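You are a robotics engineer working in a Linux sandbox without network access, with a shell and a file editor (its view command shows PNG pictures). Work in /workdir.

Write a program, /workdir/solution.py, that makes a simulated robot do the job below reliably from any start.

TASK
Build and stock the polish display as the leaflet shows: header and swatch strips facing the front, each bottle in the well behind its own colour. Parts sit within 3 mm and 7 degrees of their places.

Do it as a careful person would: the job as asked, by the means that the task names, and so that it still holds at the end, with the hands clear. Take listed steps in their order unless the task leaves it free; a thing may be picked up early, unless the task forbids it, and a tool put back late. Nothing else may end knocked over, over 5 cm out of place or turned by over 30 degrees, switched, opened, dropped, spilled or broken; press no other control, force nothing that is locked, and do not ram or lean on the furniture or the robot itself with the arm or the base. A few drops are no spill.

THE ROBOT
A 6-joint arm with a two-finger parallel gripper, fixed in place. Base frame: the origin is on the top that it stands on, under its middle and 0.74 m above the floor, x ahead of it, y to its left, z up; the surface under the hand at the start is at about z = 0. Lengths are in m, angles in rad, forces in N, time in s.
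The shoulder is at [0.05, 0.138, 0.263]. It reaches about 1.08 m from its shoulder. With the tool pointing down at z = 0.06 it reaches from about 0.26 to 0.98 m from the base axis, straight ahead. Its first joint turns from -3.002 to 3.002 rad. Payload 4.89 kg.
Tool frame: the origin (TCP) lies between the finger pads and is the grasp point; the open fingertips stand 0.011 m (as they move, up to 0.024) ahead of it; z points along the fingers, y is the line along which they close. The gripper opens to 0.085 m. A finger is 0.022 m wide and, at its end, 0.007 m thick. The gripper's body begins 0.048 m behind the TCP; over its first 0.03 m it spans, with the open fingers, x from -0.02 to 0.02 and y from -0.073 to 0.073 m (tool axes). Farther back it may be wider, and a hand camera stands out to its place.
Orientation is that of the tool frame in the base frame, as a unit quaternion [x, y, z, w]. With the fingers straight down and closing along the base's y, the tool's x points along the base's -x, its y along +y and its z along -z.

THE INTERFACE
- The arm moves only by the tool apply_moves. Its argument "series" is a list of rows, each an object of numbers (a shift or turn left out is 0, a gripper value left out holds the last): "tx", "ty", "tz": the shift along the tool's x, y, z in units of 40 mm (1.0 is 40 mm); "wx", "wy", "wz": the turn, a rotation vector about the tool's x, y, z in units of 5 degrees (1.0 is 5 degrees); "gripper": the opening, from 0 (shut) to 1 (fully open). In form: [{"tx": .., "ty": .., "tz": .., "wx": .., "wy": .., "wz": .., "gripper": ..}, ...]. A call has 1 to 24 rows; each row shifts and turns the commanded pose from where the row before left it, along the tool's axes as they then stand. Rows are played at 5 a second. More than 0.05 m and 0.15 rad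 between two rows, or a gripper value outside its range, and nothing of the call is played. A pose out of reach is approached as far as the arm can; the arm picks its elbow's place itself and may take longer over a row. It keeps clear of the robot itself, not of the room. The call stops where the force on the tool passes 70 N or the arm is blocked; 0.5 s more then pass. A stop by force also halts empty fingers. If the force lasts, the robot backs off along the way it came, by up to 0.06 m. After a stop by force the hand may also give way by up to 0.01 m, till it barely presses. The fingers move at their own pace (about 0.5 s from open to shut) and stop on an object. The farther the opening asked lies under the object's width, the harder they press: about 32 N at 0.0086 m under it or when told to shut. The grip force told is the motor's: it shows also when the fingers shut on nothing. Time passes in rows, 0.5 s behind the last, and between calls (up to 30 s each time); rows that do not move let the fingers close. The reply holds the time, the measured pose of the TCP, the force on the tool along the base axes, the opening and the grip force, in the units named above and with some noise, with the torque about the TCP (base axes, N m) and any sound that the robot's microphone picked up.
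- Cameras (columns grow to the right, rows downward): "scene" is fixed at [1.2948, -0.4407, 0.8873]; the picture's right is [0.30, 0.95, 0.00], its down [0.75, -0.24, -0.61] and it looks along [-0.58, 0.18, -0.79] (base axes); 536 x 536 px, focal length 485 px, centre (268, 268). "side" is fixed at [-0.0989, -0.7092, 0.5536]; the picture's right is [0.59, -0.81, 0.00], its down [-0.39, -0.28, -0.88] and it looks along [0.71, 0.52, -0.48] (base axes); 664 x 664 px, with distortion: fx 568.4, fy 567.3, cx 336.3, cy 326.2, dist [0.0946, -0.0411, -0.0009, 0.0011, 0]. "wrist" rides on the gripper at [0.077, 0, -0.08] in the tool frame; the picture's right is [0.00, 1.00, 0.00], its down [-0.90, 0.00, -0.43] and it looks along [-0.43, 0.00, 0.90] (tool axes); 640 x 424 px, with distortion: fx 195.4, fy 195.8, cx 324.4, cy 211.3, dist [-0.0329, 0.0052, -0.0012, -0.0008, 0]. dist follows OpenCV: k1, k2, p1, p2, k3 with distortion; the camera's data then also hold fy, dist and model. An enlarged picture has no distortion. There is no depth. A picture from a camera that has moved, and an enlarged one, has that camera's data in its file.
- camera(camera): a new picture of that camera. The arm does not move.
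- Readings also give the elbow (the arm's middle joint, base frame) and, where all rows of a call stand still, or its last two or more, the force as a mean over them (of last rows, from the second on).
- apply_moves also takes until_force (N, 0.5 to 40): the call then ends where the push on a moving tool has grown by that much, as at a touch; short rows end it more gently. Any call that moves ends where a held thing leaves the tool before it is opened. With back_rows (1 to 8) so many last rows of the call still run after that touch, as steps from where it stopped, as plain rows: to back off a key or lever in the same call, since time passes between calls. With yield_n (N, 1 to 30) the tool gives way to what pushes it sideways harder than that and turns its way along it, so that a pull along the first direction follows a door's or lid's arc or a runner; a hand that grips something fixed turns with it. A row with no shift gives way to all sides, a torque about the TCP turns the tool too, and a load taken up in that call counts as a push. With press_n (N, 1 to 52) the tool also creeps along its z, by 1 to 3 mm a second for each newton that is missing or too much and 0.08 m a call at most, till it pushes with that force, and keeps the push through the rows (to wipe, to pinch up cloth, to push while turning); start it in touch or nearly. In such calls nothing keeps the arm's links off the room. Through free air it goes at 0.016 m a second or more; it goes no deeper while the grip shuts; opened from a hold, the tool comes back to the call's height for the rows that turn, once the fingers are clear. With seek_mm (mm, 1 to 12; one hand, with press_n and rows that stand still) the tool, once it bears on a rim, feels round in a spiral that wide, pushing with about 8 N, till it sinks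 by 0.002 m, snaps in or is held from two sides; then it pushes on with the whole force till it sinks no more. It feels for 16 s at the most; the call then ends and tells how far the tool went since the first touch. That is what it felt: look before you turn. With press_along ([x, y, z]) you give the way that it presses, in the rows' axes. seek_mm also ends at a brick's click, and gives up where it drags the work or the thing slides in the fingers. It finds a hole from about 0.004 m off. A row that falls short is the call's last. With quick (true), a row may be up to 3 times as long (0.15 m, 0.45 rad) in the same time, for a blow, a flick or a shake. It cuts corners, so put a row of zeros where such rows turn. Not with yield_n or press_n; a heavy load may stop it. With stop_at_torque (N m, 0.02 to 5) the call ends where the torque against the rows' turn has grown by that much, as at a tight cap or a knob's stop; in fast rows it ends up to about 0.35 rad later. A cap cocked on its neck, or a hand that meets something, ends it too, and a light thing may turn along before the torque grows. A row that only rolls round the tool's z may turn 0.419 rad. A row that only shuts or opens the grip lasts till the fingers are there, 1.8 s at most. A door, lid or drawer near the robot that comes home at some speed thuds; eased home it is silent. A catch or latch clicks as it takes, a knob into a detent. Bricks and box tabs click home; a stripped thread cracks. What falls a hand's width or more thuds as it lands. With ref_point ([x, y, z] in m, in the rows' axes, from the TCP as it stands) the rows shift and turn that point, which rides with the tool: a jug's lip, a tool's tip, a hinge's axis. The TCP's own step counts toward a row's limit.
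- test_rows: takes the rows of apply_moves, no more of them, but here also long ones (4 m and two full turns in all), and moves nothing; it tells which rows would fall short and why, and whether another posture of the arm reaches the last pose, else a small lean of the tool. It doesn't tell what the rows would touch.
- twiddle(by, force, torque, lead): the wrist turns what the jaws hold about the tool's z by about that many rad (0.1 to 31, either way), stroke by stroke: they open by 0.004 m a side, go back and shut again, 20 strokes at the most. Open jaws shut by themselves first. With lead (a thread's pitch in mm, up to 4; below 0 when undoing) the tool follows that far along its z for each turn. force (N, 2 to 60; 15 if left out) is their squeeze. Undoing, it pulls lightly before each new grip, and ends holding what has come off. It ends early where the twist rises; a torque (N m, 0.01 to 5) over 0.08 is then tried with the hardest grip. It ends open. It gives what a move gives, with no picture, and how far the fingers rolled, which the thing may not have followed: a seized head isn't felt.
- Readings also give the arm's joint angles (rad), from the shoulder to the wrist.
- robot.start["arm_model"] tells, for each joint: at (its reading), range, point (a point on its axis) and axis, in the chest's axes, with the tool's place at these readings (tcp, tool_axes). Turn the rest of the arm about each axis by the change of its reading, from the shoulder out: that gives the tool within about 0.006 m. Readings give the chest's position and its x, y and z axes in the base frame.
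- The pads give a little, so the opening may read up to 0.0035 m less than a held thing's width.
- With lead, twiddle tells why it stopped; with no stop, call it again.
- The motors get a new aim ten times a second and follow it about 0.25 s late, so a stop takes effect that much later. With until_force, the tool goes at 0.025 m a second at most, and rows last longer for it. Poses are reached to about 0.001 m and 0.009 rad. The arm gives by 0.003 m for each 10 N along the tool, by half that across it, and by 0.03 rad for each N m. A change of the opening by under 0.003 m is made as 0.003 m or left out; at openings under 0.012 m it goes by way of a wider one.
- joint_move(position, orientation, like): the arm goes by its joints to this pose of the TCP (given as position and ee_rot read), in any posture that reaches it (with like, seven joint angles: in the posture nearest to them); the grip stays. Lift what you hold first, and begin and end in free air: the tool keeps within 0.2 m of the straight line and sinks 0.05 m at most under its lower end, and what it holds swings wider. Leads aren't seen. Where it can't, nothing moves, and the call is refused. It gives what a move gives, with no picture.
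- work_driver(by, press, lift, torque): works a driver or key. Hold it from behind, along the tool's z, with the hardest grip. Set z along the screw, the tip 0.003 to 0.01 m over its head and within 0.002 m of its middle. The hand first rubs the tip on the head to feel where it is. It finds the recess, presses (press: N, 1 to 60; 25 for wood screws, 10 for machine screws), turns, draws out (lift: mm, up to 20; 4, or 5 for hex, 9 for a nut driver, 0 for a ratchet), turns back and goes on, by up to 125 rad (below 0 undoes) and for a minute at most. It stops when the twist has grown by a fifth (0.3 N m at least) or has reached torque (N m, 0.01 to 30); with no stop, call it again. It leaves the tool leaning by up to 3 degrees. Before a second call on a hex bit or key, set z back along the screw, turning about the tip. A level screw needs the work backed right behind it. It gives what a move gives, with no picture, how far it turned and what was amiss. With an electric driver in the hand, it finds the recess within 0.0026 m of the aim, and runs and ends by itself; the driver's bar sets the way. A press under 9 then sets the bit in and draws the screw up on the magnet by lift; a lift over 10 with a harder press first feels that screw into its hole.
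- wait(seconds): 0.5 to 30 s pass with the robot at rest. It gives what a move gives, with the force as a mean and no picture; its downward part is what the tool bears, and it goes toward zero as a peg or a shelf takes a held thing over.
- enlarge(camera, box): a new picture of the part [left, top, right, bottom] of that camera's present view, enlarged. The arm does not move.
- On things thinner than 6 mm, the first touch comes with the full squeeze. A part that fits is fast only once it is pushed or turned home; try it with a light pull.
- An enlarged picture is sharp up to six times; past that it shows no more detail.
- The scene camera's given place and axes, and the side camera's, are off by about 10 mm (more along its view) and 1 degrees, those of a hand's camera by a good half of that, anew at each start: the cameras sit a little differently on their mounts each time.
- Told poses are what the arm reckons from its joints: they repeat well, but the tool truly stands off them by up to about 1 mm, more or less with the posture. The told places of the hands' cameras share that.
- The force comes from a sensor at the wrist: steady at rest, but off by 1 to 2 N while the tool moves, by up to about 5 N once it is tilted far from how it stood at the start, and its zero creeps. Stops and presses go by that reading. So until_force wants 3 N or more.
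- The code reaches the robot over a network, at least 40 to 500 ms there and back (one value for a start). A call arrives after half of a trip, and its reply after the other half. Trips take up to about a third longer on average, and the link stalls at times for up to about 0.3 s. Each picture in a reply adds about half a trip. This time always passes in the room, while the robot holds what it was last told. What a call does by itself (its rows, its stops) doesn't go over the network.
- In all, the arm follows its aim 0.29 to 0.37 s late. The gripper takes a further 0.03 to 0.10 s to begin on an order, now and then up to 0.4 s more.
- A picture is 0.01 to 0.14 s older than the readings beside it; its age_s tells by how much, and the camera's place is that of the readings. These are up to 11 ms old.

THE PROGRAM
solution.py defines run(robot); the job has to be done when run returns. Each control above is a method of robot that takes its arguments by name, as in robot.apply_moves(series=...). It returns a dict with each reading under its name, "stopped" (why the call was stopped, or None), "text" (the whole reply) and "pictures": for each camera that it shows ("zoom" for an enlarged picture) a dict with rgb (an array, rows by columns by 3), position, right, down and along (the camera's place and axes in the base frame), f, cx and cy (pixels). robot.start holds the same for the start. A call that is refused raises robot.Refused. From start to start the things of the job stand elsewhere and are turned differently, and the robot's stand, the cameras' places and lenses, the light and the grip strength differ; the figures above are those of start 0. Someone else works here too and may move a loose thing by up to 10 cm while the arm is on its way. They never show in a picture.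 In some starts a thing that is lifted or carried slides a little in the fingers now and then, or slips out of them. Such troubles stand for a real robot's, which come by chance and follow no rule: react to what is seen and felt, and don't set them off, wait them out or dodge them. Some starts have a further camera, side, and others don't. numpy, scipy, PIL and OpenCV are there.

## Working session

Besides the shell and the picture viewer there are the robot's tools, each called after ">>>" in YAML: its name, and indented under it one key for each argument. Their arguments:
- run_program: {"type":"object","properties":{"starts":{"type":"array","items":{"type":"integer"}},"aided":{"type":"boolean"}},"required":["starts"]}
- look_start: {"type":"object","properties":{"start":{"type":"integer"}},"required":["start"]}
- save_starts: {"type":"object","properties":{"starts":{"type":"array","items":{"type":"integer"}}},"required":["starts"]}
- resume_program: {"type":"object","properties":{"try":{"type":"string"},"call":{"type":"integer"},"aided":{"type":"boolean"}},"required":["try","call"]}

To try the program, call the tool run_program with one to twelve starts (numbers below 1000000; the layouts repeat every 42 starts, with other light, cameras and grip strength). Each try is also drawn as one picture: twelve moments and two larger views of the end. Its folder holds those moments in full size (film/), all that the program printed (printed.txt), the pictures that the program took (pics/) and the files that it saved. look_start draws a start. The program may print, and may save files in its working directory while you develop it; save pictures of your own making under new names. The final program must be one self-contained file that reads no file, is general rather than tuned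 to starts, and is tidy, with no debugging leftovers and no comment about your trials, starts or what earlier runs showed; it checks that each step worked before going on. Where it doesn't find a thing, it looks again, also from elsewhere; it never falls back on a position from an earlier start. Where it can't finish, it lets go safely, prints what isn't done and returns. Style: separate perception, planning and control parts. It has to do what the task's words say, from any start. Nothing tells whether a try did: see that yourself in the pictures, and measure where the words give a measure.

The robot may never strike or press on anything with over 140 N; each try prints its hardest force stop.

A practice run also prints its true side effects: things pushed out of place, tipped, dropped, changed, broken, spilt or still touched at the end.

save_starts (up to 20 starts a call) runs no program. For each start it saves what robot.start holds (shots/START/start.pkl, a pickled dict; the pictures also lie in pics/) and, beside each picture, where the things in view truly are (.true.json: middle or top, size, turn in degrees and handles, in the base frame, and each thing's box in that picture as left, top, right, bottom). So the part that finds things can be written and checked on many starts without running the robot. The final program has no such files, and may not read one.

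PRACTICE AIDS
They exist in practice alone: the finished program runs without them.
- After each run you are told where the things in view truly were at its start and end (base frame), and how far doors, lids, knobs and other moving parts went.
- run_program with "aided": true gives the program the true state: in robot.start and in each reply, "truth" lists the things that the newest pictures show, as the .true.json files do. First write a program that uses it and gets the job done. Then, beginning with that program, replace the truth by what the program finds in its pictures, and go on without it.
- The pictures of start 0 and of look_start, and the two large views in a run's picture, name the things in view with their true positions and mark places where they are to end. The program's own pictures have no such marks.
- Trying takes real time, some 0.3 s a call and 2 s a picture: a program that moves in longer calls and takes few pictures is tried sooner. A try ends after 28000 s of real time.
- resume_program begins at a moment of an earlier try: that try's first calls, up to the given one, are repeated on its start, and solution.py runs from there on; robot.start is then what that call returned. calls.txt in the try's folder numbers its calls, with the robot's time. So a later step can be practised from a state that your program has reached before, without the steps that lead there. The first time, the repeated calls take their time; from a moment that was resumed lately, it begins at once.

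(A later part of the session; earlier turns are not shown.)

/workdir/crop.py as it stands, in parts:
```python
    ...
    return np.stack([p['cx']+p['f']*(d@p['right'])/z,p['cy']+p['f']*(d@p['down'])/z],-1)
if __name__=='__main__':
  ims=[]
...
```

View /tmp/m.png

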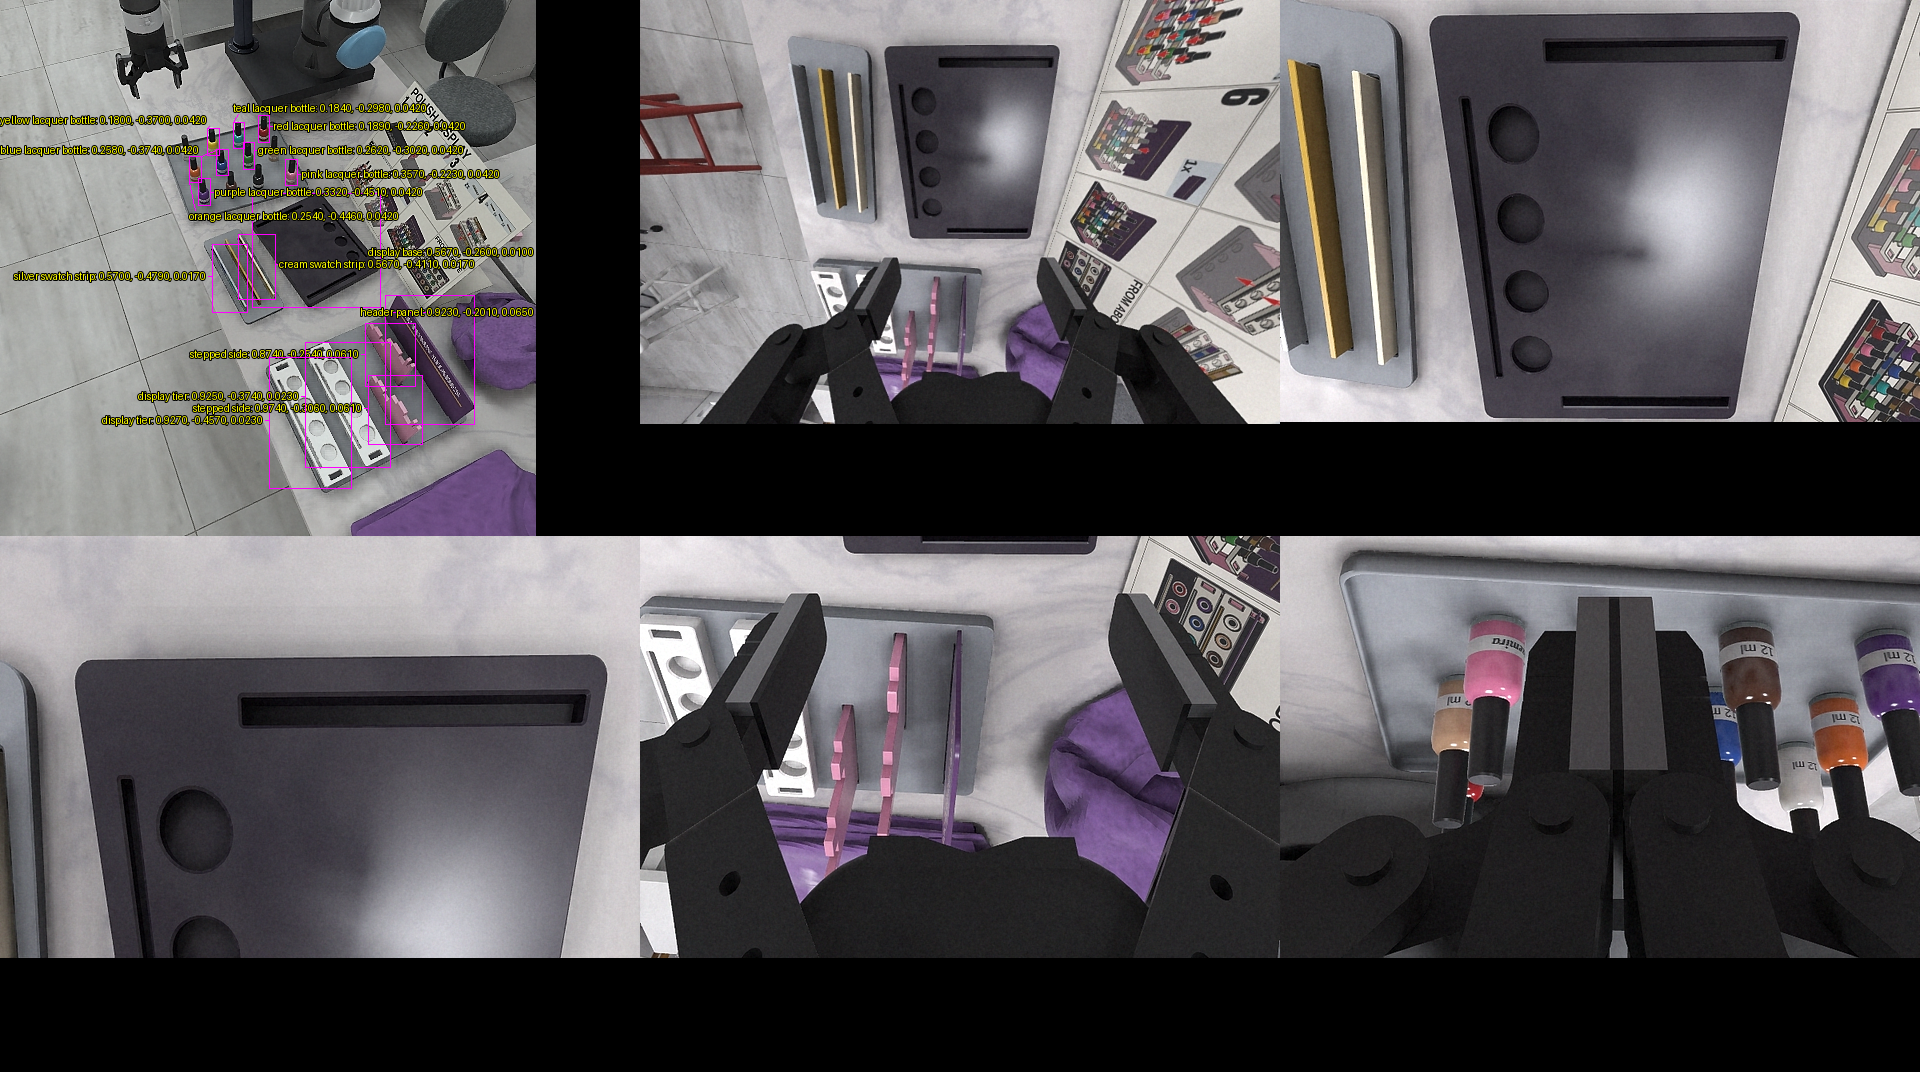

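```bash
cd /workdir; python3 - <<'E'
import pickle,numpy as np,os
from scipy.spatial.transform import Rotation as Rot
A=[];B=[]
for i in range(90):
    if not os.path.exists(f'shots/{i}'): continue
    s=pickle.load(open(f'shots/{i}/start.pkl','rb'))
    p=s['pictures']['wrist'];am=s['arm_model']
    R=np.array(am['tool_axes']).T
    A.append(R.T@(p['position']-s['position']));B.append(R.T@p['along'])
    if i in(0,1,17,30):print({k:np.round(v,4).tolist() for k,v in am.items() if k in('at','point','tcp')})
print(np.mean(A,0),np.std(A,0),np.mean(B,0),np.std(B,0))
E
cat > probe_lib.py <<'E'
import numpy as np, time, pickle
from scipy.spatial.transform import Rotation as Rot
CAM=np.array([0.0765,0,-0.0797])
def pose(r): return np.array(r['position']), Rot.from_quat(r['ee_rot']).as_matrix()
def tool(yaw,tilt=0,roll=0):
    return Rot.from_euler('z',yaw,degrees=True).as_matrix()@np.diag([-1.,1,-1])@Rot.from_euler('y',tilt,degrees=True).as_matrix()@Rot.from_euler('x',roll,degrees=True).as_matrix()
class A:
    def __init__(s,robot): s.r=robot; s.st=robot.start; s.views=[]
    def goto(s,p,R,**kw):
        p=np.array(p)
        p0,R0=pose(s.st)
        rv=Rot.from_matrix(R0.T@R).as_rotvec()
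        n=int(max(1,np.ceil(np.linalg.norm(p-p0)/0.04),np.ceil(np.linalg.norm(rv)/0.14)))
        rows=[];Rc=R0
        for i in range(n):
            d=Rc.T@(p-p0)/n/0.04; w=np.degrees(rv/n)/5
            rows.append(dict(tx=d[0],ty=d[1],tz=d[2],wx=w[0],wy=w[1],wz=w[2]))
            Rc=Rc@Rot.from_rotvec(rv/n).as_matrix()
        for i in range(0,n,24):
            s.st=s.r.apply_moves(series=rows[i:i+24],**kw)
        s.st=s.r.wait(seconds=0.5)
        p1,R1=pose(s.st)
        print(' err',np.round((p1-p)*1000,2),np.round(np.degrees(Rot.from_matrix(R1@R.T).as_rotvec()),2),s.st['joint angles'],s.st['ft_force'])
    def cam_to(s,target,dist,R):
        s.goto(np.array(target)-R[:,2]*dist-R@CAM,R)
    def shot(s,tag,pts=None):
        if pts is None:
            p=s.r.camera(camera='wrist')['pictures']['wrist']
        else:
            if np.ndim(pts)==1: box=pts
            else:
                p0,R=pose(s.st); c=p0+R@CAM
                Rc=np.array([[0,1,0],[-0.903,0,-0.43],[-0.43,0,0.903]])@R.T
                q=(np.array(pts)-c)@Rc.T
                uv=q[:,:2]/q[:,2:]*195.4+[324.4,211.3]
                box=[max(0,uv[:,0].min()),max(0,uv[:,1].min()),min(640,uv[:,0].max()),min(424,uv[:,1].max())]
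            p=s.r.enlarge(camera='wrist',box=[int(b) for b in box])['pictures']['zoom']
        s.views.append(dict(tag=tag,pic=p,st={k:v for k,v in s.st.items() if k not in('pictures','truth')}))
    def save(s): pickle.dump(s.views,open('views.pkl','wb'))
def boxpts(t,m=0.012,lo=(-1,-1),hi=(1,1)):
    R=Rot.from_euler('z',t['yaw'],degrees=True).as_matrix();h=np.array(t['size'])/2+m
    return np.array([t['centre']+R@(h*[a,b,c]) for a in(lo[0],hi[0]) for b in(lo[1],hi[1]) for c in(-1,1)])
E
cat probe_lib.py > solution.py; cat >> solution.py <<'E'
def run(robot):
    a=A(robot)
    TT=robot.start['truth'];T={t['name']:t for t in TT}
    B=T['display base'];b=np.array(B['centre'])
    a.goto([0.58,-0.1,0.32],tool(0))
    for k in range(3):
        r=robot.apply_moves(series=[dict(tx=0)]);print('zero',r['position'],r['ee_rot'])
    for k in range(4):
        r=robot.apply_moves(series=[dict(tx=0.005,wz=0.02)]);print('0.2mm,0.1deg',r['position'],r['ee_rot'])
    a.st=r
    for yaw,tilt,d in [(8,0,.3),(8,25,.27),(8,-20,.3),(-80,0,.3),(-80,25,.25),(-80,0,.22),(-125,0,.3),(-172,0,.3),(-172,25,.25),(-172,-20,.28)]:
        a.cam_to(b,d,tool(yaw,tilt))
        a.shot('base',boxpts(B))
        if tilt==0 and yaw in(8,-80,-172):
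            for lo,hi in [((-1,-1),(0,0)),((0,-1),(1,0)),((-1,0),(0,1)),((0,0),(1,1))]: a.shot('baseq',boxpts(B,0.006,lo,hi))
    a.shot('full')
    a.shot('fingers',[230,235,420,345])
    for g in [0.7,0.35,0.18,0.0,1.0]:
        a.st=robot.apply_moves(series=[dict(gripper=g)]);print(g,a.st['finger_gap'])
        a.shot('fingers',[230,235,420,345] if g>0.3 else [270,235,380,325])
    S=T['cream swatch strip'];S2=dict(S,centre=np.array(S['centre'])+[0,-0.034,0],size=[0.2,0.09,0.025])
    for yaw,tilt,roll,d in [(-180,0,0,.24),(-90,0,0,.22),(-90,-35,0,.24)]:
        a.cam_to(S2['centre'],d,tool(yaw,tilt,roll)); a.shot('strips',boxpts(S2))
    a.goto([0.7,-0.3,0.25],tool(-120))
    tiers=[t for t in TT if t['name']=='display tier'];sides=[t for t in TT if t['name']=='stepped side'];H=T['header panel']
    for yaw,tilt,roll,d in [(-176,15,0,.28),(-176,35,0,.28),(-176,25,25,.3),(-176,25,-25,.33)]:
        a.cam_to(tiers[0]['centre'],d,tool(yaw,tilt,roll))
        for t in tiers:
            a.shot('tier',boxpts(t))
            if roll==0:
                a.shot('tierq',boxpts(t,0.004,(-1,-1),(-0.3,1)));a.shot('tierq',boxpts(t,0.004,(0.3,-1),(1,1)))
    for yaw,tilt,roll,d in [(-176,20,0,.3),(-176,20,35,.3),(-176,20,-35,.3),(-110,45,0,.28),(-86,55,0,.26)]:
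        a.goto(pose(a.st)[0]*[1,1,0]+[0,0,0.24],pose(a.st)[1])
        c=np.array(sides[0]['centre'])+[0.02,0,0.02]
        R=tool(yaw,tilt,roll)
        p=c-R[:,2]*d-R@CAM
        if p[1]>-0.1 : print('skip',yaw,tilt,roll,p);continue
        a.cam_to(c,d,R)
        for t in sides: a.shot('side',boxpts(t,0.006))
        a.shot('header',boxpts(H,0.006))
    a.goto([0.7,-0.3,0.25],tool(-90))
    c=np.array(T['blue lacquer bottle']['centre'])+[0,0.036,0]
    for yaw,tilt,d in [(-90,0,.3),(-90,35,.3),(-180,0,0.3),(-180,-35,0.3)]:
        a.cam_to(c,d,tool(yaw,tilt)); a.shot('bottles',boxpts(dict(centre=c,size=[0.2,0.26,0.076],yaw=0)))
        a.shot('bottle',boxpts(T['purple lacquer bottle'],0.005))
    a.save()
E
```

```text
{'at': [0.0698, 0.1414, 0.0, 1.7506, 1.8912, 1.5715, 0.0689], 'point': [[0.06, 0.0, 0.0], [0.0504, 0.1377, 0.0], [0.0504, 0.1377, 0.0], [0.1192, 0.0112, 0.4208], [0.4903, 0.0371, 0.2971], [0.4814, 0.1638, 0.2971], [0.5811, 0.1707, 0.197]], 'tcp': [0.5811, 0.1706, 0.055]}
{'at': [-0.9969, 0.2611, 0.0, 1.6685, 1.9295, 1.5708, -0.9968], 'point': [[0.06, 0.0, 0.0], [0.1759, 0.0749, 0.0], [0.1759, 0.0749, 0.0], [0.1254, -0.0883, 0.4106], [0.3247, -0.3966, 0.273], [0.4313, -0.3276, 0.273], [0.4856, -0.4116, 0.173]], 'tcp': [0.4856, -0.4116, 0.0309]}
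{'at': [0.2684, 0.1279, 0.0, 1.9026, 2.0305, 1.5704, 0.2683], 'point': [[0.06, 0.0, 0.0], [0.0234, 0.1331, 0.0], [0.0234, 0.1331, 0.0], [0.1104, 0.0211, 0.4216], [0.4491, 0.1143, 0.2477], [0.4154, 0.2368, 0.2477], [0.5119, 0.2633, 0.1477]], 'tcp': [0.5118, 0.2634, 0.0056]}
{'at': [-0.0616, -0.1731, 0.0, 2.0618, 1.8888, 1.5712, -0.0614], 'point': [[0.06, 0.0, 0.0], [0.0685, 0.1377, 0.0], [0.0685, 0.1377, 0.0], [-0.0126, 0.0115, 0.4187], [0.359, -0.0114, 0.2961], [0.3668, 0.1153, 0.2961], [0.4666, 0.1092, 0.1961]], 'tcp': [0.4666, 0.1091, 0.0541]}
[ 7.70155287e-02 -2.33437778e-05 -7.97737369e-02] [0.0006171  0.00062181 0.0001595 ] [-4.30341232e-01  6.07115556e-05  9.02652017e-01] [0.00079578 0.00078158 0.00037667]
```

>>> run_program:
  starts: [0]
  aided: true

```text
start 0: the program ran to its end; ended at 141 s after 150 calls; force stops 0; side effects: none; picture: runs/007_start0/film.png
truly, at the start (base frame, m): display base middle [0.625, -0.099, 0.01], turned 8.0 degrees; stepped side middle [0.914, -0.127, 0.061], turned 4.0 degrees; display tier middle [0.977, -0.327, 0.023], turned 4.0 degrees; stepped side middle [1.017, -0.174, 0.061], turned 4.0 degrees; display tier middle [0.972, -0.244, 0.023], turned 4.0 degrees; header panel middle [0.96, -0.071, 0.065], turned 4.0 degrees; red lacquer bottle middle [0.212, -0.064, 0.042], turned 1.0 degrees; pink lacquer bottle middle [0.362, -0.079, 0.042], turned 131.0 degrees; orange lacquer bottle middle [0.296, -0.278, 0.042], turned 1.0 degrees; yellow lacquer bottle middle [0.216, -0.208, 0.042], turned 1.0 degrees; cream swatch strip middle [0.633, -0.254, 0.017], turned -1.0 degrees; purple lacquer bottle middle [0.374, -0.276, 0.042], turned 1.0 degrees; blue lacquer bottle middle [0.294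, -0.206, 0.042], turned 1.0 degrees; teal lacquer bottle middle [0.214, -0.136, 0.042], turned 1.0 degrees; green lacquer bottle middle [0.292, -0.134, 0.042], turned 1.0 degrees; silver swatch strip middle [0.631, -0.322, 0.017], turned -1.0 degrees
truly, at the end (base frame, m): display base middle [0.625, -0.099, 0.01], turned 8.0 degrees; stepped side middle [0.914, -0.127, 0.061], turned 4.0 degrees; display tier middle [0.977, -0.327, 0.023], turned 4.0 degrees; stepped side middle [1.017, -0.174, 0.061], turned 4.0 degrees; display tier middle [0.972, -0.244, 0.023], turned 4.0 degrees; header panel middle [0.96, -0.071, 0.065], turned 4.0 degrees; red lacquer bottle middle [0.212, -0.064, 0.042], turned 1.0 degrees; pink lacquer bottle middle [0.362, -0.079, 0.042], turned 131.0 degrees; orange lacquer bottle middle [0.296, -0.278, 0.042], turned 1.0 degrees; yellow lacquer bottle middle [0.216, -0.208, 0.042], turned 1.0 degrees; cream swatch strip middle [0.633, -0.254, 0.017], turned -1.0 degrees; purple lacquer bottle middle [0.374, -0.276, 0.042], turned 1.0 degrees; blue lacquer bottle middle [0.294, -0.206, 0.042], turned 1.0 degrees; teal lacquer bottle middle [0.214, -0.136, 0.042], turned 1.0 degrees; green lacquer bottle middle [0.292, -0.134, 0.042], turned 1.0 degrees; silver swatch strip middle [0.631, -0.322, 0.017], turned -1.0 degrees
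, 1.698, 1.731, 2.677] [0.8, 0.5, 1.5]
0.7 0.06
0.35 0.03
0.18 0.0151
0.0 0.0
1.0 0.0852
 err [ 0.4  0.1 -0.4] [ 0.23  0.   -0.  ] [-0.761, 0.36, 0.0, 1.874, 2.232, 1.567, 2.379] [-0.1, 0.7, 0.9]
 err [-0.1 -0.4  0.7] [-0.16  0.32  0.16] [-0.764, 0.597, 0.0, 1.553, 2.147, 1.574, 0.805] [-0.4, 0.5, 0.2]
 err [0.5  0.12 0.31] [ 0.03 -0.2  -0.36] [-0.436, 0.483, 0.0, 1.873, 2.642, 2.117, 1.059] [1.7, -1.5, 0.8]
 err [-0.4  0.2  0. ] [ 0.27 -0.24  0.  ] [-0.632, 0.555, 0.0, 1.361, 1.918, 1.564, 1.463] [0.2, 0.1, 0.7]
 err [ 0.13  0.07 -0.38] [-0.32  0.27  0.12] [-0.602, 0.871, 0.0, 1.03, 2.103, 1.415, 2.482] [-0.1, 0.2, -0.3]
 err [0.12 0.29 0.4 ] [ 0.21 -0.05 -0.09] [-0.721, 0.792, 0.0, 1.517, 2.766, 1.148, 2.454] [0.5, -0.8, -1.4]
 err [ 0.04 -0.    0.08] [-0.31  0.09 -0.06] [-0.82, 1.091, 0.0, 0.681, 1.67, 0.976, 2.122] [-0.4, -0.4, -1.3]
 err [-0.02 -1.3  -0.66] [ 0.2  -0.4   0.08] [-0.419, 0.672, 0.0, 1.611, 2.866, 1.759, 2.697] [1.3, -0.5, -0.9]
 err [-0.1  0.1  0.4] [0. 0. 0.] [-0.419, 0.607, 0.0, 1.585, 2.775, 1.759, 2.697] [1.0, -0.6, -1.2]
 err [0.07 0.77 0.55] [-0.15  0.41  0.05] [-0.421, 0.497, 0.0, 1.541, 2.34, 1.414, 2.674] [-0.2, 0.1, -0.8]
 err [ 0.  -0.3 -0.5] [0. 0. 0.] [-0.421, 0.522, 0.0, 1.566, 2.391, 1.414, 2.674] [-0.2, -0.2, -1.0]
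 err [ 0.37  1.37 -0.71] [ 0.18  0.05 -0.07] [-0.698, 0.843, 0.0, 1.016, 1.607, 0.915, 2.178] [-0.4, -0.3, -0.5]
 err [-0.2  0.4  0.3] [0. 0. 0.] [-0.698, 0.831, 0.0, 0.995, 1.574, 0.915, 2.178] [0.1, -0.1, -1.4]
skip -176 20 -35 [ 0.79190394 -0.01026888  0.22441163]
 err [-0.1 -1.2  0.2] [0. 0. 0.] [-0.698, 0.831, 0.0, 0.995, 1.573, 0.915, 2.176] [-1.0, 0.1, -0.9]
 err [0.14 0.62 0.46] [-0.29 -0.13  0.  ] [-0.714, 1.169, 0.0, 0.541, 1.374, 0.852, 1.075] [0.2, -0.1, -0.1]
 err [-0.2 -1.  -0.4] [0. 0. 0.] [-0.714, 1.15, 0.0, 0.4, 1.211, 0.852, 1.073] [-0.2, -0.3, -1.1]
 err [-70.86   7.01 103.45] [ -8.64   0.82 -21.31] [-0.709, 1.311, 0.0, 0.11, 1.031, 0.841, 1.012] [-0.2, 0.3, 0.0]
 err [-0.3 -0.8  0.3] [0.08 0.08 0.16] [-0.63, 0.559, 0.0, 1.353, 1.909, 1.573, 0.937] [0.5, -0.5, 0.0]
 err [-0.3 -0.6 -0.5] [0.08 0.08 0.16] [-1.216, -0.349, 0.0, 2.335, 1.984, 1.573, 0.351] [1.0, -0.3, -0.3]
 err [-0.2  -0.88  0.62] [-0.18  0.05  0.1 ] [-1.377, 0.323, 0.0, 1.88, 1.604, 1.461, 0.157] [-0.4, 0.7, 0.3]
 err [ 0.6  0.5 -0.5] [-0.23 -0.23 -0.23] [-1.442, -0.784, 0.0, 2.51, 1.731, 1.567, 1.703] [0.3, 0.0, -0.2]
 err [-0.19  0.8  -0.64] [-0.04  0.02  0.25] [-0.66, 0.024, 0.0, 2.011, 1.531, 1.932, 2.573] [1.4, 0.0, 2.6]
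```

```bash
cd /workdir; head -20 runs/007_start0/printed.txt; ls runs/007_start0; cat > vv.py <<'E'
import pickle,sys,cv2,numpy as np
def sheet(ims,cols,out='/tmp/m.png',scale=1.0,labels=None):
    o=[]
    H=max(i.shape[0] for i in ims);W=max(i.shape[1] for i in ims)
    for k,im in enumerate(ims):
        c=np.zeros((H,W,3),np.uint8);c[:im.shape[0],:im.shape[1]]=im
        if scale!=1:c=cv2.resize(c,None,fx=scale,fy=scale,interpolation=cv2.INTER_AREA if scale<1 else cv2.INTER_CUBIC)
        if labels is not None: cv2.putText(c,str(labels[k]),(3,16),0,0.55,(255,0,0),2)
        o.append(c)
    while len(o)%cols:o.append(o[0]*0)
    cv2.imwrite(out,np.vstack([np.hstack(o[i:i+cols]) for i in range(0,len(o),cols)])[...,::-1])
if __name__=='__main__':
    V=pickle.load(open(sys.argv[1],'rb'))
    idx=eval(sys.argv[2])
    sheet([V[i]['pic']['rgb'] for i in idx],int(sys.argv[3]),scale=float(sys.argv[4]),labels=[f"{i} {V[i]['tag']}" for i in idx])
E
python3 -c "
import pickle;V=pickle.load(open('runs/007_start0/views.pkl','rb'));print([(i,v['tag']) for i,v in enumerate(V)])"; python3 vv.py runs/007_start0/views.pkl "[1,2,23,24,25,26,29,30,31,32,33,34,48,51,52,53,54,55,56,57,63,64,65,66,67]" 5 0.6
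```

```text
 err [-0.1  0.5  0.2] [0.   0.   0.11] [-0.445, 0.094, 0.0, 1.798, 1.892, 1.571, -0.445] [0.4, 0.5, 0.4]
zero [0.5795, -0.1006, 0.32] [-0.001, 1.0, 0.0, 0.0]
zero [0.5795, -0.1006, 0.32] [-0.001, 1.0, 0.0, 0.0]
zero [0.5795, -0.1006, 0.32] [-0.001, 1.0, 0.0, 0.0]
0.2mm,0.1deg [0.5795, -0.1006, 0.32] [-0.001, 1.0, 0.0, 0.0]
0.2mm,0.1deg [0.5795, -0.1006, 0.3199] [0.004, 1.0, 0.0, 0.0]
0.2mm,0.1deg [0.5795, -0.1006, 0.3199] [0.003, 1.0, 0.0, 0.0]
0.2mm,0.1deg [0.5785, -0.1002, 0.3202] [0.004, 1.0, 0.0, 0.0]
 err [ 0.34 -0.15  0.  ] [ 0.23  0.02 -0.32] [-0.347, 0.443, 0.0, 1.59, 2.032, 1.567, -0.482] [0.6, -0.3, 0.2]
 err [-0.7   0.16  0.26] [-0.32 -0.13  0.06] [-0.243, 0.916, 0.0, 0.944, 1.457, 1.733, -0.347] [1.2, 0.4, 1.4]
 err [ 0.23 -0.62 -0.08] [-0.07  0.13  0.26] [-0.504, 0.162, 0.0, 2.066, 2.508, 1.363, -0.62] [0.7, -0.1, -1.1]
 err [ 0.02 -0.26  0.3 ] [ 0.09 -0.07 -0.02] [-0.518, 0.351, 0.0, 1.724, 2.075, 1.567, 0.878] [0.7, 0.6, 0.5]
 err [-0.04  0.36 -0.51] [-0.18  0.14  0.17] [-0.702, 0.658, 0.0, 1.491, 1.805, 1.3, 0.646] [0.4, 0.9, 0.9]
 err [ 0.52 -0.36  0.2 ] [ 0.18 -0.15 -0.34] [-0.518, 0.459, 0.0, 1.808, 2.267, 1.567, 0.883] [0.8, -1.1, 0.2]
 err [ 0.08 -0.13  0.  ] [ 0.21 -0.15  0.03] [-0.552, 0.223, 0.0, 1.897, 2.121, 1.567, 1.63] [0.5, 0.2, 0.3]
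 err [-0.54  0.15  0.  ] [-0.12  0.11  0.15] [-0.49, 0.126, 0.0, 2.018, 2.143, 1.574, 2.508] [0.7, -0.5, 0.9]
 err [-0.07 -0.03  0.49] [ 0.01  0.47 -0.24] [-0.778, 0.157, 0.0, 2.559, 2.988, 1.234, 2.274] [-0.4, -0.4, -0.8]
 err [-1.25  0.07  0.82] [-0.03 -0.38  0.28] [-0.344, 0.442, 0.0, 1.562, 1.698, 1.731, 2.677] [0.8, 0.5, 1.5]
0.7 0.06
0.35 0.03
calls.txt
film
film.png
pics
printed.txt
solution.py
views.pkl
[(0, 'base'), (1, 'baseq'), (2, 'baseq'), (3, 'baseq'), (4, 'baseq'), (5, 'base'), (6, 'base'), (7, 'base'), (8, 'baseq'), (9, 'baseq'), (10, 'baseq'), (11, 'baseq'), (12, 'base'), (13, 'base'), (14, 'baseq'), (15, 'baseq'), (16, 'baseq'), (17, 'baseq'), (18, 'base'), (19, 'base'), (20, 'baseq'), (21, 'baseq'), (22, 'baseq'), (23, 'baseq'), (24, 'base'), (25, 'base'), (26, 'full'), (27, 'fingers'), (28, 'fingers'), (29, 'fingers'), (30, 'fingers'), (31, 'fingers'), (32, 'fingers'), (33, 'strips'), (34, 'strips'), (35, 'strips'), (36, 'tier'), (37, 'tierq'), (38, 'tierq'), (39, 'tier'), (40, 'tierq'), (41, 'tierq'), (42, 'tier'), (43, 'tierq'), (44, 'tierq'), (45, 'tier'), (46, 'tierq'), (47, 'tierq'), (48, 'tier'), (49, 'tier'), (50, 'tier'), (51, 'tier'), (52, 'side'), (53, 'side'), (54, 'header'), (55, 'side'), (56, 'side'), (57, 'header'), (58, 'side'), (59, 'side'), (60, 'header'), (61, 'side'), (62, 'side'), (63, 'header'), (64, 'bottles'), (65, 'bottle'), (66, 'bottles'), (67, 'bottle'), (68, 'bottles'), (69, 'bottle'), (70, 'bottles'), (71, 'bottle')]
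```

View /tmp/m.png

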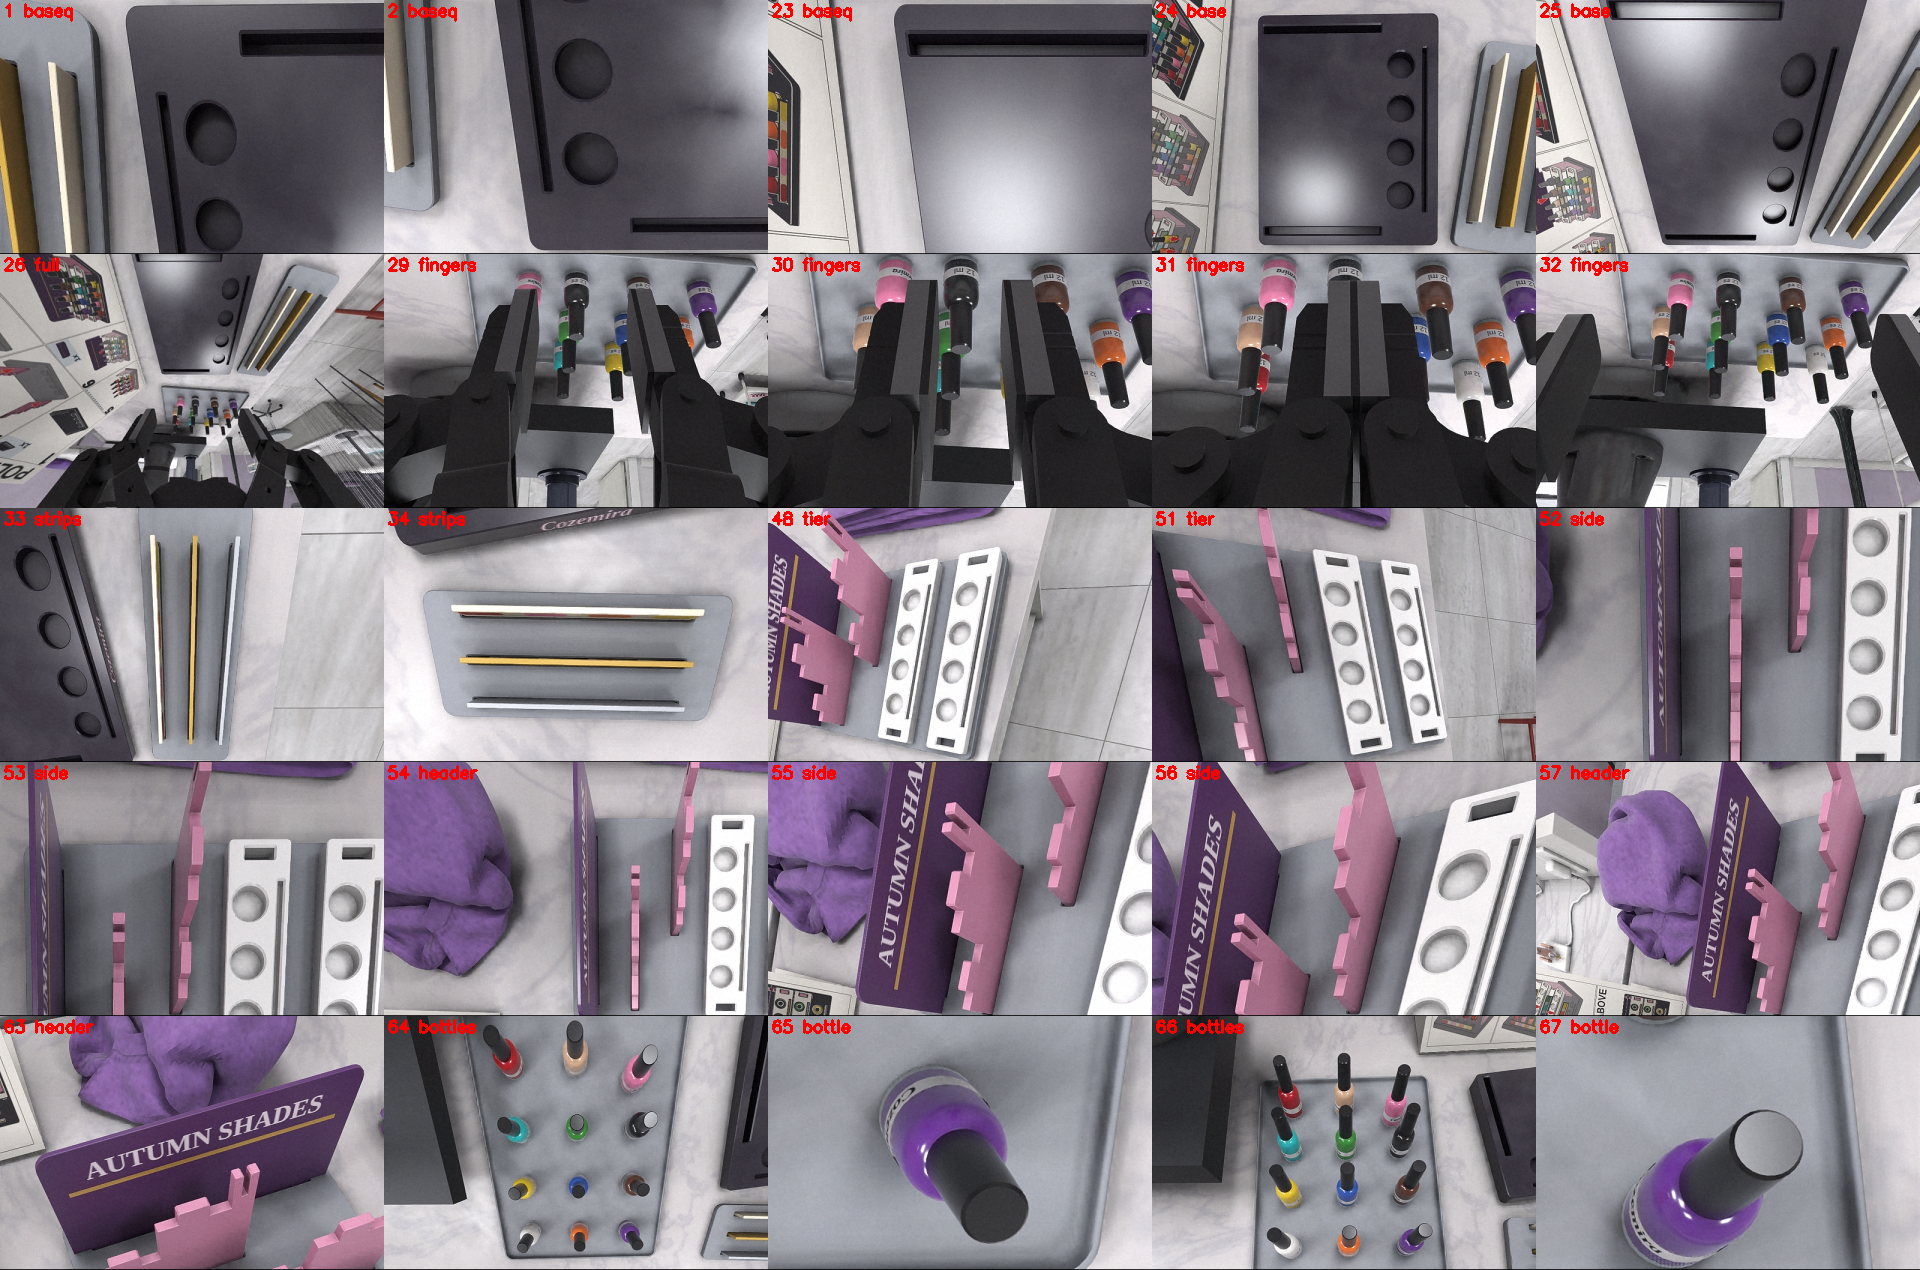

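```bash
cd /workdir; cat probe_lib.py > solution.py; cat >> solution.py <<'E'
def run(robot):
    a=A(robot)
    def ex():
        robot.wait(seconds=0.5)
        r=robot.wait(seconds=0.5)
        p=robot.camera(camera='wrist')['pictures']['wrist']
        return np.array(r['position']),np.array([p['right'],p['down'],p['along']]).T
    Rm=np.array([[0,1,0],[-0.9027,0,-0.4303],[-0.4303,0,0.9027]]).T
    a.goto([0.58,-0.1,0.32],tool(30,10))
    p0,R0=ex();R0=R0@Rm.T
    cum=np.zeros(6)
    def step(rows,**kw):
        nonlocal cum
        robot.apply_moves(series=[dict(tx=d[0]/40,ty=d[1]/40,tz=d[2]/40,wx=d[3]/5,wy=d[4]/5,wz=d[5]/5) for d in rows],**kw)
        cum=cum+np.sum(rows,0)
        p,R=ex();R=R@Rm.T
        print(rows[0],len(rows),'cum',np.round(cum,2),'got',np.round(R0.T@(p-p0)*1000,2),np.round(np.degrees(Rot.from_matrix(R0.T@R).as_rotvec()),2))
    for k in range(8): step([[0.25,0,0,0,0,0]])
    for d in [2.3,2.3,2.3,-5.6,-5.6,10.15,-3.3]: step([[0,d,0,0,0,0]])
    for d in [0.7,0.7,0.7]: step([[0,0,d,0,0,0]]*3)
    for k in range(8): step([[0,0,0,0,0,0.12]])
    for d in [1.3,1.3,-2.2,-1.36]: step([[0,0,0,0,0,d]])
    for d in [0.2,0.2,0.2,1.3,-1.9]: step([[0,0,0,d,0,0]])
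    for k in range(4): step([[0.25,0,0,0,0,0]],until_force=10)
    for k in range(4): step([[0.25,0,0,0,0,0]],yield_n=10)
E
```

```text
(no output)
```

>>> run_program:
  starts: [0]

```text
start 0: the program ran to its end; ended at 165 s after 177 calls; force stops 0; side effects: none; picture: runs/008_start0/film.png
truly, at the start (base frame, m): display base middle [0.625, -0.099, 0.01], turned 8.0 degrees; stepped side middle [0.914, -0.127, 0.061], turned 4.0 degrees; display tier middle [0.977, -0.327, 0.023], turned 4.0 degrees; stepped side middle [1.017, -0.174, 0.061], turned 4.0 degrees; display tier middle [0.972, -0.244, 0.023], turned 4.0 degrees; header panel middle [0.96, -0.071, 0.065], turned 4.0 degrees; red lacquer bottle middle [0.212, -0.064, 0.042], turned 1.0 degrees; pink lacquer bottle middle [0.362, -0.079, 0.042], turned 131.0 degrees; orange lacquer bottle middle [0.296, -0.278, 0.042], turned 1.0 degrees; yellow lacquer bottle middle [0.216, -0.208, 0.042], turned 1.0 degrees; cream swatch strip middle [0.633, -0.254, 0.017], turned -1.0 degrees; purple lacquer bottle middle [0.374, -0.276, 0.042], turned 1.0 degrees; blue lacquer bottle middle [0.294, -0.206, 0.042], turned 1.0 degrees; teal lacquer bottle middle [0.214, -0.136, 0.042], turned 1.0 degrees; green lacquer bottle middle [0.292, -0.134, 0.042], turned 1.0 degrees; silver swatch strip middle [0.631, -0.322, 0.017], turned -1.0 degrees
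truly, at the end (base frame, m): display base middle [0.625, -0.099, 0.01], turned 8.0 degrees; stepped side middle [0.914, -0.127, 0.061], turned 4.0 degrees; display tier middle [0.977, -0.327, 0.023], turned 4.0 degrees; stepped side middle [1.017, -0.174, 0.061], turned 4.0 degrees; display tier middle [0.972, -0.244, 0.023], turned 4.0 degrees; header panel middle [0.96, -0.071, 0.065], turned 4.0 degrees; red lacquer bottle middle [0.212, -0.064, 0.042], turned 1.0 degrees; pink lacquer bottle middle [0.362, -0.079, 0.042], turned 131.0 degrees; orange lacquer bottle middle [0.296, -0.278, 0.042], turned 1.0 degrees; yellow lacquer bottle middle [0.216, -0.208, 0.042], turned 1.0 degrees; cream swatch strip middle [0.633, -0.254, 0.017], turned -1.0 degrees; purple lacquer bottle middle [0.374, -0.276, 0.042], turned 1.0 degrees; blue lacquer bottle middle [0.294, -0.206, 0.042], turned 1.0 degrees; teal lacquer bottle middle [0.214, -0.136, 0.042], turned 1.0 degrees; green lacquer bottle middle [0.292, -0.134, 0.042], turned 1.0 degrees; silver swatch strip middle [0.631, -0.322, 0.017], turned -1.0 degrees
0.  ]
[0, 0, 0, 0, 0, 0.12] 1 cum [2.   2.55 6.3  0.   0.   0.24] got [1.44 2.47 6.24] [0.01 0.01 0.01]
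[0, 0, 0, 0, 0, 0.12] 1 cum [2.   2.55 6.3  0.   0.   0.36] got [1.44 2.47 6.24] [0.01 0.01 0.01]
[0, 0, 0, 0, 0, 0.12] 1 cum [2.   2.55 6.3  0.   0.   0.48] got [1.47 2.39 6.35] [-0.07 -0.01  0.5 ]
[0, 0, 0, 0, 0, 0.12] 1 cum [2.   2.55 6.3  0.   0.   0.6 ] got [1.47 2.39 6.35] [-0.07 -0.01  0.5 ]
[0, 0, 0, 0, 0, 0.12] 1 cum [2.   2.55 6.3  0.   0.   0.72] got [1.47 2.39 6.35] [-0.07 -0.01  0.5 ]
[0, 0, 0, 0, 0, 0.12] 1 cum [2.   2.55 6.3  0.   0.   0.84] got [1.47 2.39 6.35] [-0.08 -0.01  0.5 ]
[0, 0, 0, 0, 0, 0.12] 1 cum [2.   2.55 6.3  0.   0.   0.96] got [1.47 2.39 6.35] [-0.16  0.01  1.  ]
[0, 0, 0, 0, 0, 1.3] 1 cum [2.   2.55 6.3  0.   0.   2.26] got [1.47 2.39 6.35] [-0.34  0.01  1.97]
[0, 0, 0, 0, 0, 1.3] 1 cum [2.   2.55 6.3  0.   0.   3.56] got [1.3  2.42 6.52] [-0.05  0.01  3.58]
[0, 0, 0, 0, 0, -2.2] 1 cum [2.   2.55 6.3  0.   0.   1.36] got [1.26 2.51 6.52] [0.06 0.28 1.21]
[0, 0, 0, 0, 0, -1.36] 1 cum [ 2.    2.55  6.3   0.    0.   -0.  ] got [1.42 2.39 6.65] [ 0.03 -0.02 -0.15]
[0, 0, 0, 0.2, 0, 0] 1 cum [ 2.    2.55  6.3   0.2   0.   -0.  ] got [1.42 2.39 6.65] [ 0.03 -0.02 -0.15]
[0, 0, 0, 0.2, 0, 0] 1 cum [ 2.    2.55  6.3   0.4   0.   -0.  ] got [1.42 2.39 6.65] [ 0.03 -0.02 -0.15]
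[0, 0, 0, 0.2, 0, 0] 1 cum [ 2.    2.55  6.3   0.6   0.   -0.  ] got [1.26 2.65 6.72] [ 0.54  0.01 -0.07]
[0, 0, 0, 1.3, 0, 0] 1 cum [ 2.    2.55  6.3   1.9   0.   -0.  ] got [1.73 2.   6.8 ] [ 1.97  0.02 -0.24]
[0, 0, 0, -1.9, 0, 0] 1 cum [ 2.    2.55  6.3   0.    0.   -0.  ] got [1.15 2.37 6.9 ] [-0.13  0.04 -0.1 ]
[0.25, 0, 0, 0, 0, 0] 1 cum [ 2.25  2.55  6.3   0.    0.   -0.  ] got [1.15 2.37 6.9 ] [-0.13  0.04 -0.1 ]
[0.25, 0, 0, 0, 0, 0] 1 cum [ 2.5   2.55  6.3   0.    0.   -0.  ] got [1.9  1.65 7.04] [-0.13  0.03 -0.11]
[0.25, 0, 0, 0, 0, 0] 1 cum [ 2.75  2.55  6.3   0.    0.   -0.  ] got [1.9  1.65 7.04] [-0.13  0.03 -0.11]
[0.25, 0, 0, 0, 0, 0] 1 cum [ 3.    2.55  6.3   0.    0.   -0.  ] got [1.9  1.65 7.04] [-0.13  0.03 -0.11]
[0.25, 0, 0, 0, 0, 0] 1 cum [ 3.25  2.55  6.3   0.    0.   -0.  ] got [2.42 2.44 6.11] [-0.13  0.05 -0.1 ]
[0.25, 0, 0, 0, 0, 0] 1 cum [ 3.5   2.55  6.3   0.    0.   -0.  ] got [2.42 2.44 6.11] [-0.12  0.05 -0.11]
[0.25, 0, 0, 0, 0, 0] 1 cum [ 3.75  2.55  6.3   0.    0.   -0.  ] got [2.42 2.44 6.11] [-0.12  0.05 -0.11]
[0.25, 0, 0, 0, 0, 0] 1 cum [ 4.    2.55  6.3   0.    0.   -0.  ] got [2.42 2.44 6.11] [-0.12  0.05 -0.11]
```

```bash
cd /workdir; cat $(ls -d runs/* | tail -1)/printed.txt
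```

```text
 err [-0.6  0.   0.4] [-0.06 -0.05 -0.22] [-0.382, 0.166, 0.0, 1.698, 1.754, 1.709, -0.895] [1.0, 0.5, 1.3]
[0.25, 0, 0, 0, 0, 0] 1 cum [0.25 0.   0.   0.   0.   0.  ] got [0. 0. 0.] [ 0.  0. -0.]
[0.25, 0, 0, 0, 0, 0] 1 cum [0.5 0.  0.  0.  0.  0. ] got [0. 0. 0.] [ 0.  0. -0.]
[0.25, 0, 0, 0, 0, 0] 1 cum [0.75 0.   0.   0.   0.   0.  ] got [0. 0. 0.] [-0. -0.  0.]
[0.25, 0, 0, 0, 0, 0] 1 cum [1. 0. 0. 0. 0. 0.] got [0. 0. 0.] [ 0.  0. -0.]
[0.25, 0, 0, 0, 0, 0] 1 cum [1.25 0.   0.   0.   0.   0.  ] got [0. 0. 0.] [ 0.  0. -0.]
[0.25, 0, 0, 0, 0, 0] 1 cum [1.5 0.  0.  0.  0.  0. ] got [ 1.08 -0.74  0.29] [ 0.   -0.    0.01]
[0.25, 0, 0, 0, 0, 0] 1 cum [1.75 0.   0.   0.   0.   0.  ] got [ 1.08 -0.74  0.29] [-0.   -0.    0.01]
[0.25, 0, 0, 0, 0, 0] 1 cum [2. 0. 0. 0. 0. 0.] got [ 1.08 -0.74  0.29] [ 0.   -0.    0.01]
[0, 2.3, 0, 0, 0, 0] 1 cum [2.  2.3 0.  0.  0.  0. ] got [1.74 1.58 0.2 ] [ 0.01 -0.    0.02]
[0, 2.3, 0, 0, 0, 0] 1 cum [2.  4.6 0.  0.  0.  0. ] got [1.6  4.61 0.28] [0.01 0.   0.  ]
[0, 2.3, 0, 0, 0, 0] 1 cum [2.  6.9 0.  0.  0.  0. ] got [1.58 7.17 0.58] [ 0.   -0.02 -0.02]
[0, -5.6, 0, 0, 0, 0] 1 cum [2.  1.3 0.  0.  0.  0. ] got [1.66 1.35 0.7 ] [-0.01  0.01 -0.  ]
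[0, -5.6, 0, 0, 0, 0] 1 cum [ 2.  -4.3  0.   0.   0.   0. ] got [ 2.04 -4.45  0.46] [0.   0.   0.01]
[0, 10.15, 0, 0, 0, 0] 1 cum [2.   5.85 0.   0.   0.   0.  ] got [1.42 5.82 0.65] [0.02 0.   0.02]
[0, -3.3, 0, 0, 0, 0] 1 cum [2.   2.55 0.   0.   0.   0.  ] got [1.63 2.97 0.89] [ 0.    0.01 -0.01]
[0, 0, 0.7, 0, 0, 0] 3 cum [2.   2.55 2.1  0.   0.   0.  ] got [1.83 2.32 2.55] [-0.   -0.01  0.01]
[0, 0, 0.7, 0, 0, 0] 3 cum [2.   2.55 4.2  0.   0.   0.  ] got [1.52 2.46 4.53] [0. 0. 0.]
[0, 0, 0.7, 0, 0, 0] 3 cum [2.   2.55 6.3  0.   0.   0.  ] got [1.44 2.47 6.24] [0.01 0.01 0.01]
[0, 0, 0, 0, 0, 0.12] 1 cum [2.   2.55 6.3  0.   0.   0.12] got [1.44 2.47 6.24] [0.01 0.01 0.  ]
[0, 0, 0, 0, 0, 0.12] 1 cum [2.   2.55 6.3  0.   0.   0.24] got [1.44 2.47 6.24] [0.01 0.01 0.01]
[0, 0, 0, 0, 0, 0.12] 1 cum [2.   2.55 6.3  0.   0.   0.36] got [1.44 2.47 6.24] [0.01 0.01 0.01]
[0, 0, 0, 0, 0, 0.12] 1 cum [2.   2.55 6.3  0.   0.   0.48] got [1.47 2.39 6.35] [-0.07 -0.01  0.5 ]
[0, 0, 0, 0, 0, 0.12] 1 cum [2.   2.55 6.3  0.   0.   0.6 ] got [1.47 2.39 6.35] [-0.07 -0.01  0.5 ]
[0, 0, 0, 0, 0, 0.12] 1 cum [2.   2.55 6.3  0.   0.   0.72] got [1.47 2.39 6.35] [-0.07 -0.01  0.5 ]
[0, 0, 0, 0, 0, 0.12] 1 cum [2.   2.55 6.3  0.   0.   0.84] got [1.47 2.39 6.35] [-0.08 -0.01  0.5 ]
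[0, 0, 0, 0, 0, 0.12] 1 cum [2.   2.55 6.3  0.   0.   0.96] got [1.47 2.39 6.35] [-0.16  0.01  1.  ]
[0, 0, 0, 0, 0, 1.3] 1 cum [2.   2.55 6.3  0.   0.   2.26] got [1.47 2.39 6.35] [-0.34  0.01  1.97]
[0, 0, 0, 0, 0, 1.3] 1 cum [2.   2.55 6.3  0.   0.   3.56] got [1.3  2.42 6.52] [-0.05  0.01  3.58]
[0, 0, 0, 0, 0, -2.2] 1 cum [2.   2.55 6.3  0.   0.   1.36] got [1.26 2.51 6.52] [0.06 0.28 1.21]
[0, 0, 0, 0, 0, -1.36] 1 cum [ 2.    2.55  6.3   0.    0.   -0.  ] got [1.42 2.39 6.65] [ 0.03 -0.02 -0.15]
[0, 0, 0, 0.2, 0, 0] 1 cum [ 2.    2.55  6.3   0.2   0.   -0.  ] got [1.42 2.39 6.65] [ 0.03 -0.02 -0.15]
[0, 0, 0, 0.2, 0, 0] 1 cum [ 2.    2.55  6.3   0.4   0.   -0.  ] got [1.42 2.39 6.65] [ 0.03 -0.02 -0.15]
[0, 0, 0, 0.2, 0, 0] 1 cum [ 2.    2.55  6.3   0.6   0.   -0.  ] got [1.26 2.65 6.72] [ 0.54  0.01 -0.07]
[0, 0, 0, 1.3, 0, 0] 1 cum [ 2.    2.55  6.3   1.9   0.   -0.  ] got [1.73 2.   6.8 ] [ 1.97  0.02 -0.24]
[0, 0, 0, -1.9, 0, 0] 1 cum [ 2.    2.55  6.3   0.    0.   -0.  ] got [1.15 2.37 6.9 ] [-0.13  0.04 -0.1 ]
[0.25, 0, 0, 0, 0, 0] 1 cum [ 2.25  2.55  6.3   0.    0.   -0.  ] got [1.15 2.37 6.9 ] [-0.13  0.04 -0.1 ]
[0.25, 0, 0, 0, 0, 0] 1 cum [ 2.5   2.55  6.3   0.    0.   -0.  ] got [1.9  1.65 7.04] [-0.13  0.03 -0.11]
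[0.25, 0, 0, 0, 0, 0] 1 cum [ 2.75  2.55  6.3   0.    0.   -0.  ] got [1.9  1.65 7.04] [-0.13  0.03 -0.11]
[0.25, 0, 0, 0, 0, 0] 1 cum [ 3.    2.55  6.3   0.    0.   -0.  ] got [1.9  1.65 7.04] [-0.13  0.03 -0.11]
[0.25, 0, 0, 0, 0, 0] 1 cum [ 3.25  2.55  6.3   0.    0.   -0.  ] got [2.42 2.44 6.11] [-0.13  0.05 -0.1 ]
[0.25, 0, 0, 0, 0, 0] 1 cum [ 3.5   2.55  6.3   0.    0.   -0.  ] got [2.42 2.44 6.11] [-0.12  0.05 -0.11]
[0.25, 0, 0, 0, 0, 0] 1 cum [ 3.75  2.55  6.3   0.    0.   -0.  ] got [2.42 2.44 6.11] [-0.12  0.05 -0.11]
[0.25, 0, 0, 0, 0, 0] 1 cum [ 4.    2.55  6.3   0.    0.   -0.  ] got [2.42 2.44 6.11] [-0.12  0.05 -0.11]
```

```bash
cd /workdir; cat probe_lib.py > solution.py; cat >> solution.py <<'E'
def run(robot):
    a=A(robot)
    rng=np.random.default_rng(0)
    out=[]
    for P,R in [([0.58,-0.1,0.32],tool(30,10)),([0.4,-0.55,0.25],tool(-90,0))]:
        a.goto(P,R)
        R=pose(a.st)[1]
        cum=np.zeros(3);L=[]
        for k in range(70):
            t=rng.uniform(-2,2,3)*[1,1,0.6]
            d=R.T@(t-cum)/40;cum=t
            r=robot.apply_moves(series=[dict(tx=d[0],ty=d[1],tz=d[2])])
            a.st=robot.wait(seconds=0.5)
            L.append(np.r_[t,np.array(a.st['position'])*1000,np.array(r['position'])*1000])
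        out.append(np.array(L))
    pickle.dump(out,open('lat.pkl','wb'))
E
```

```text
(no output)
```

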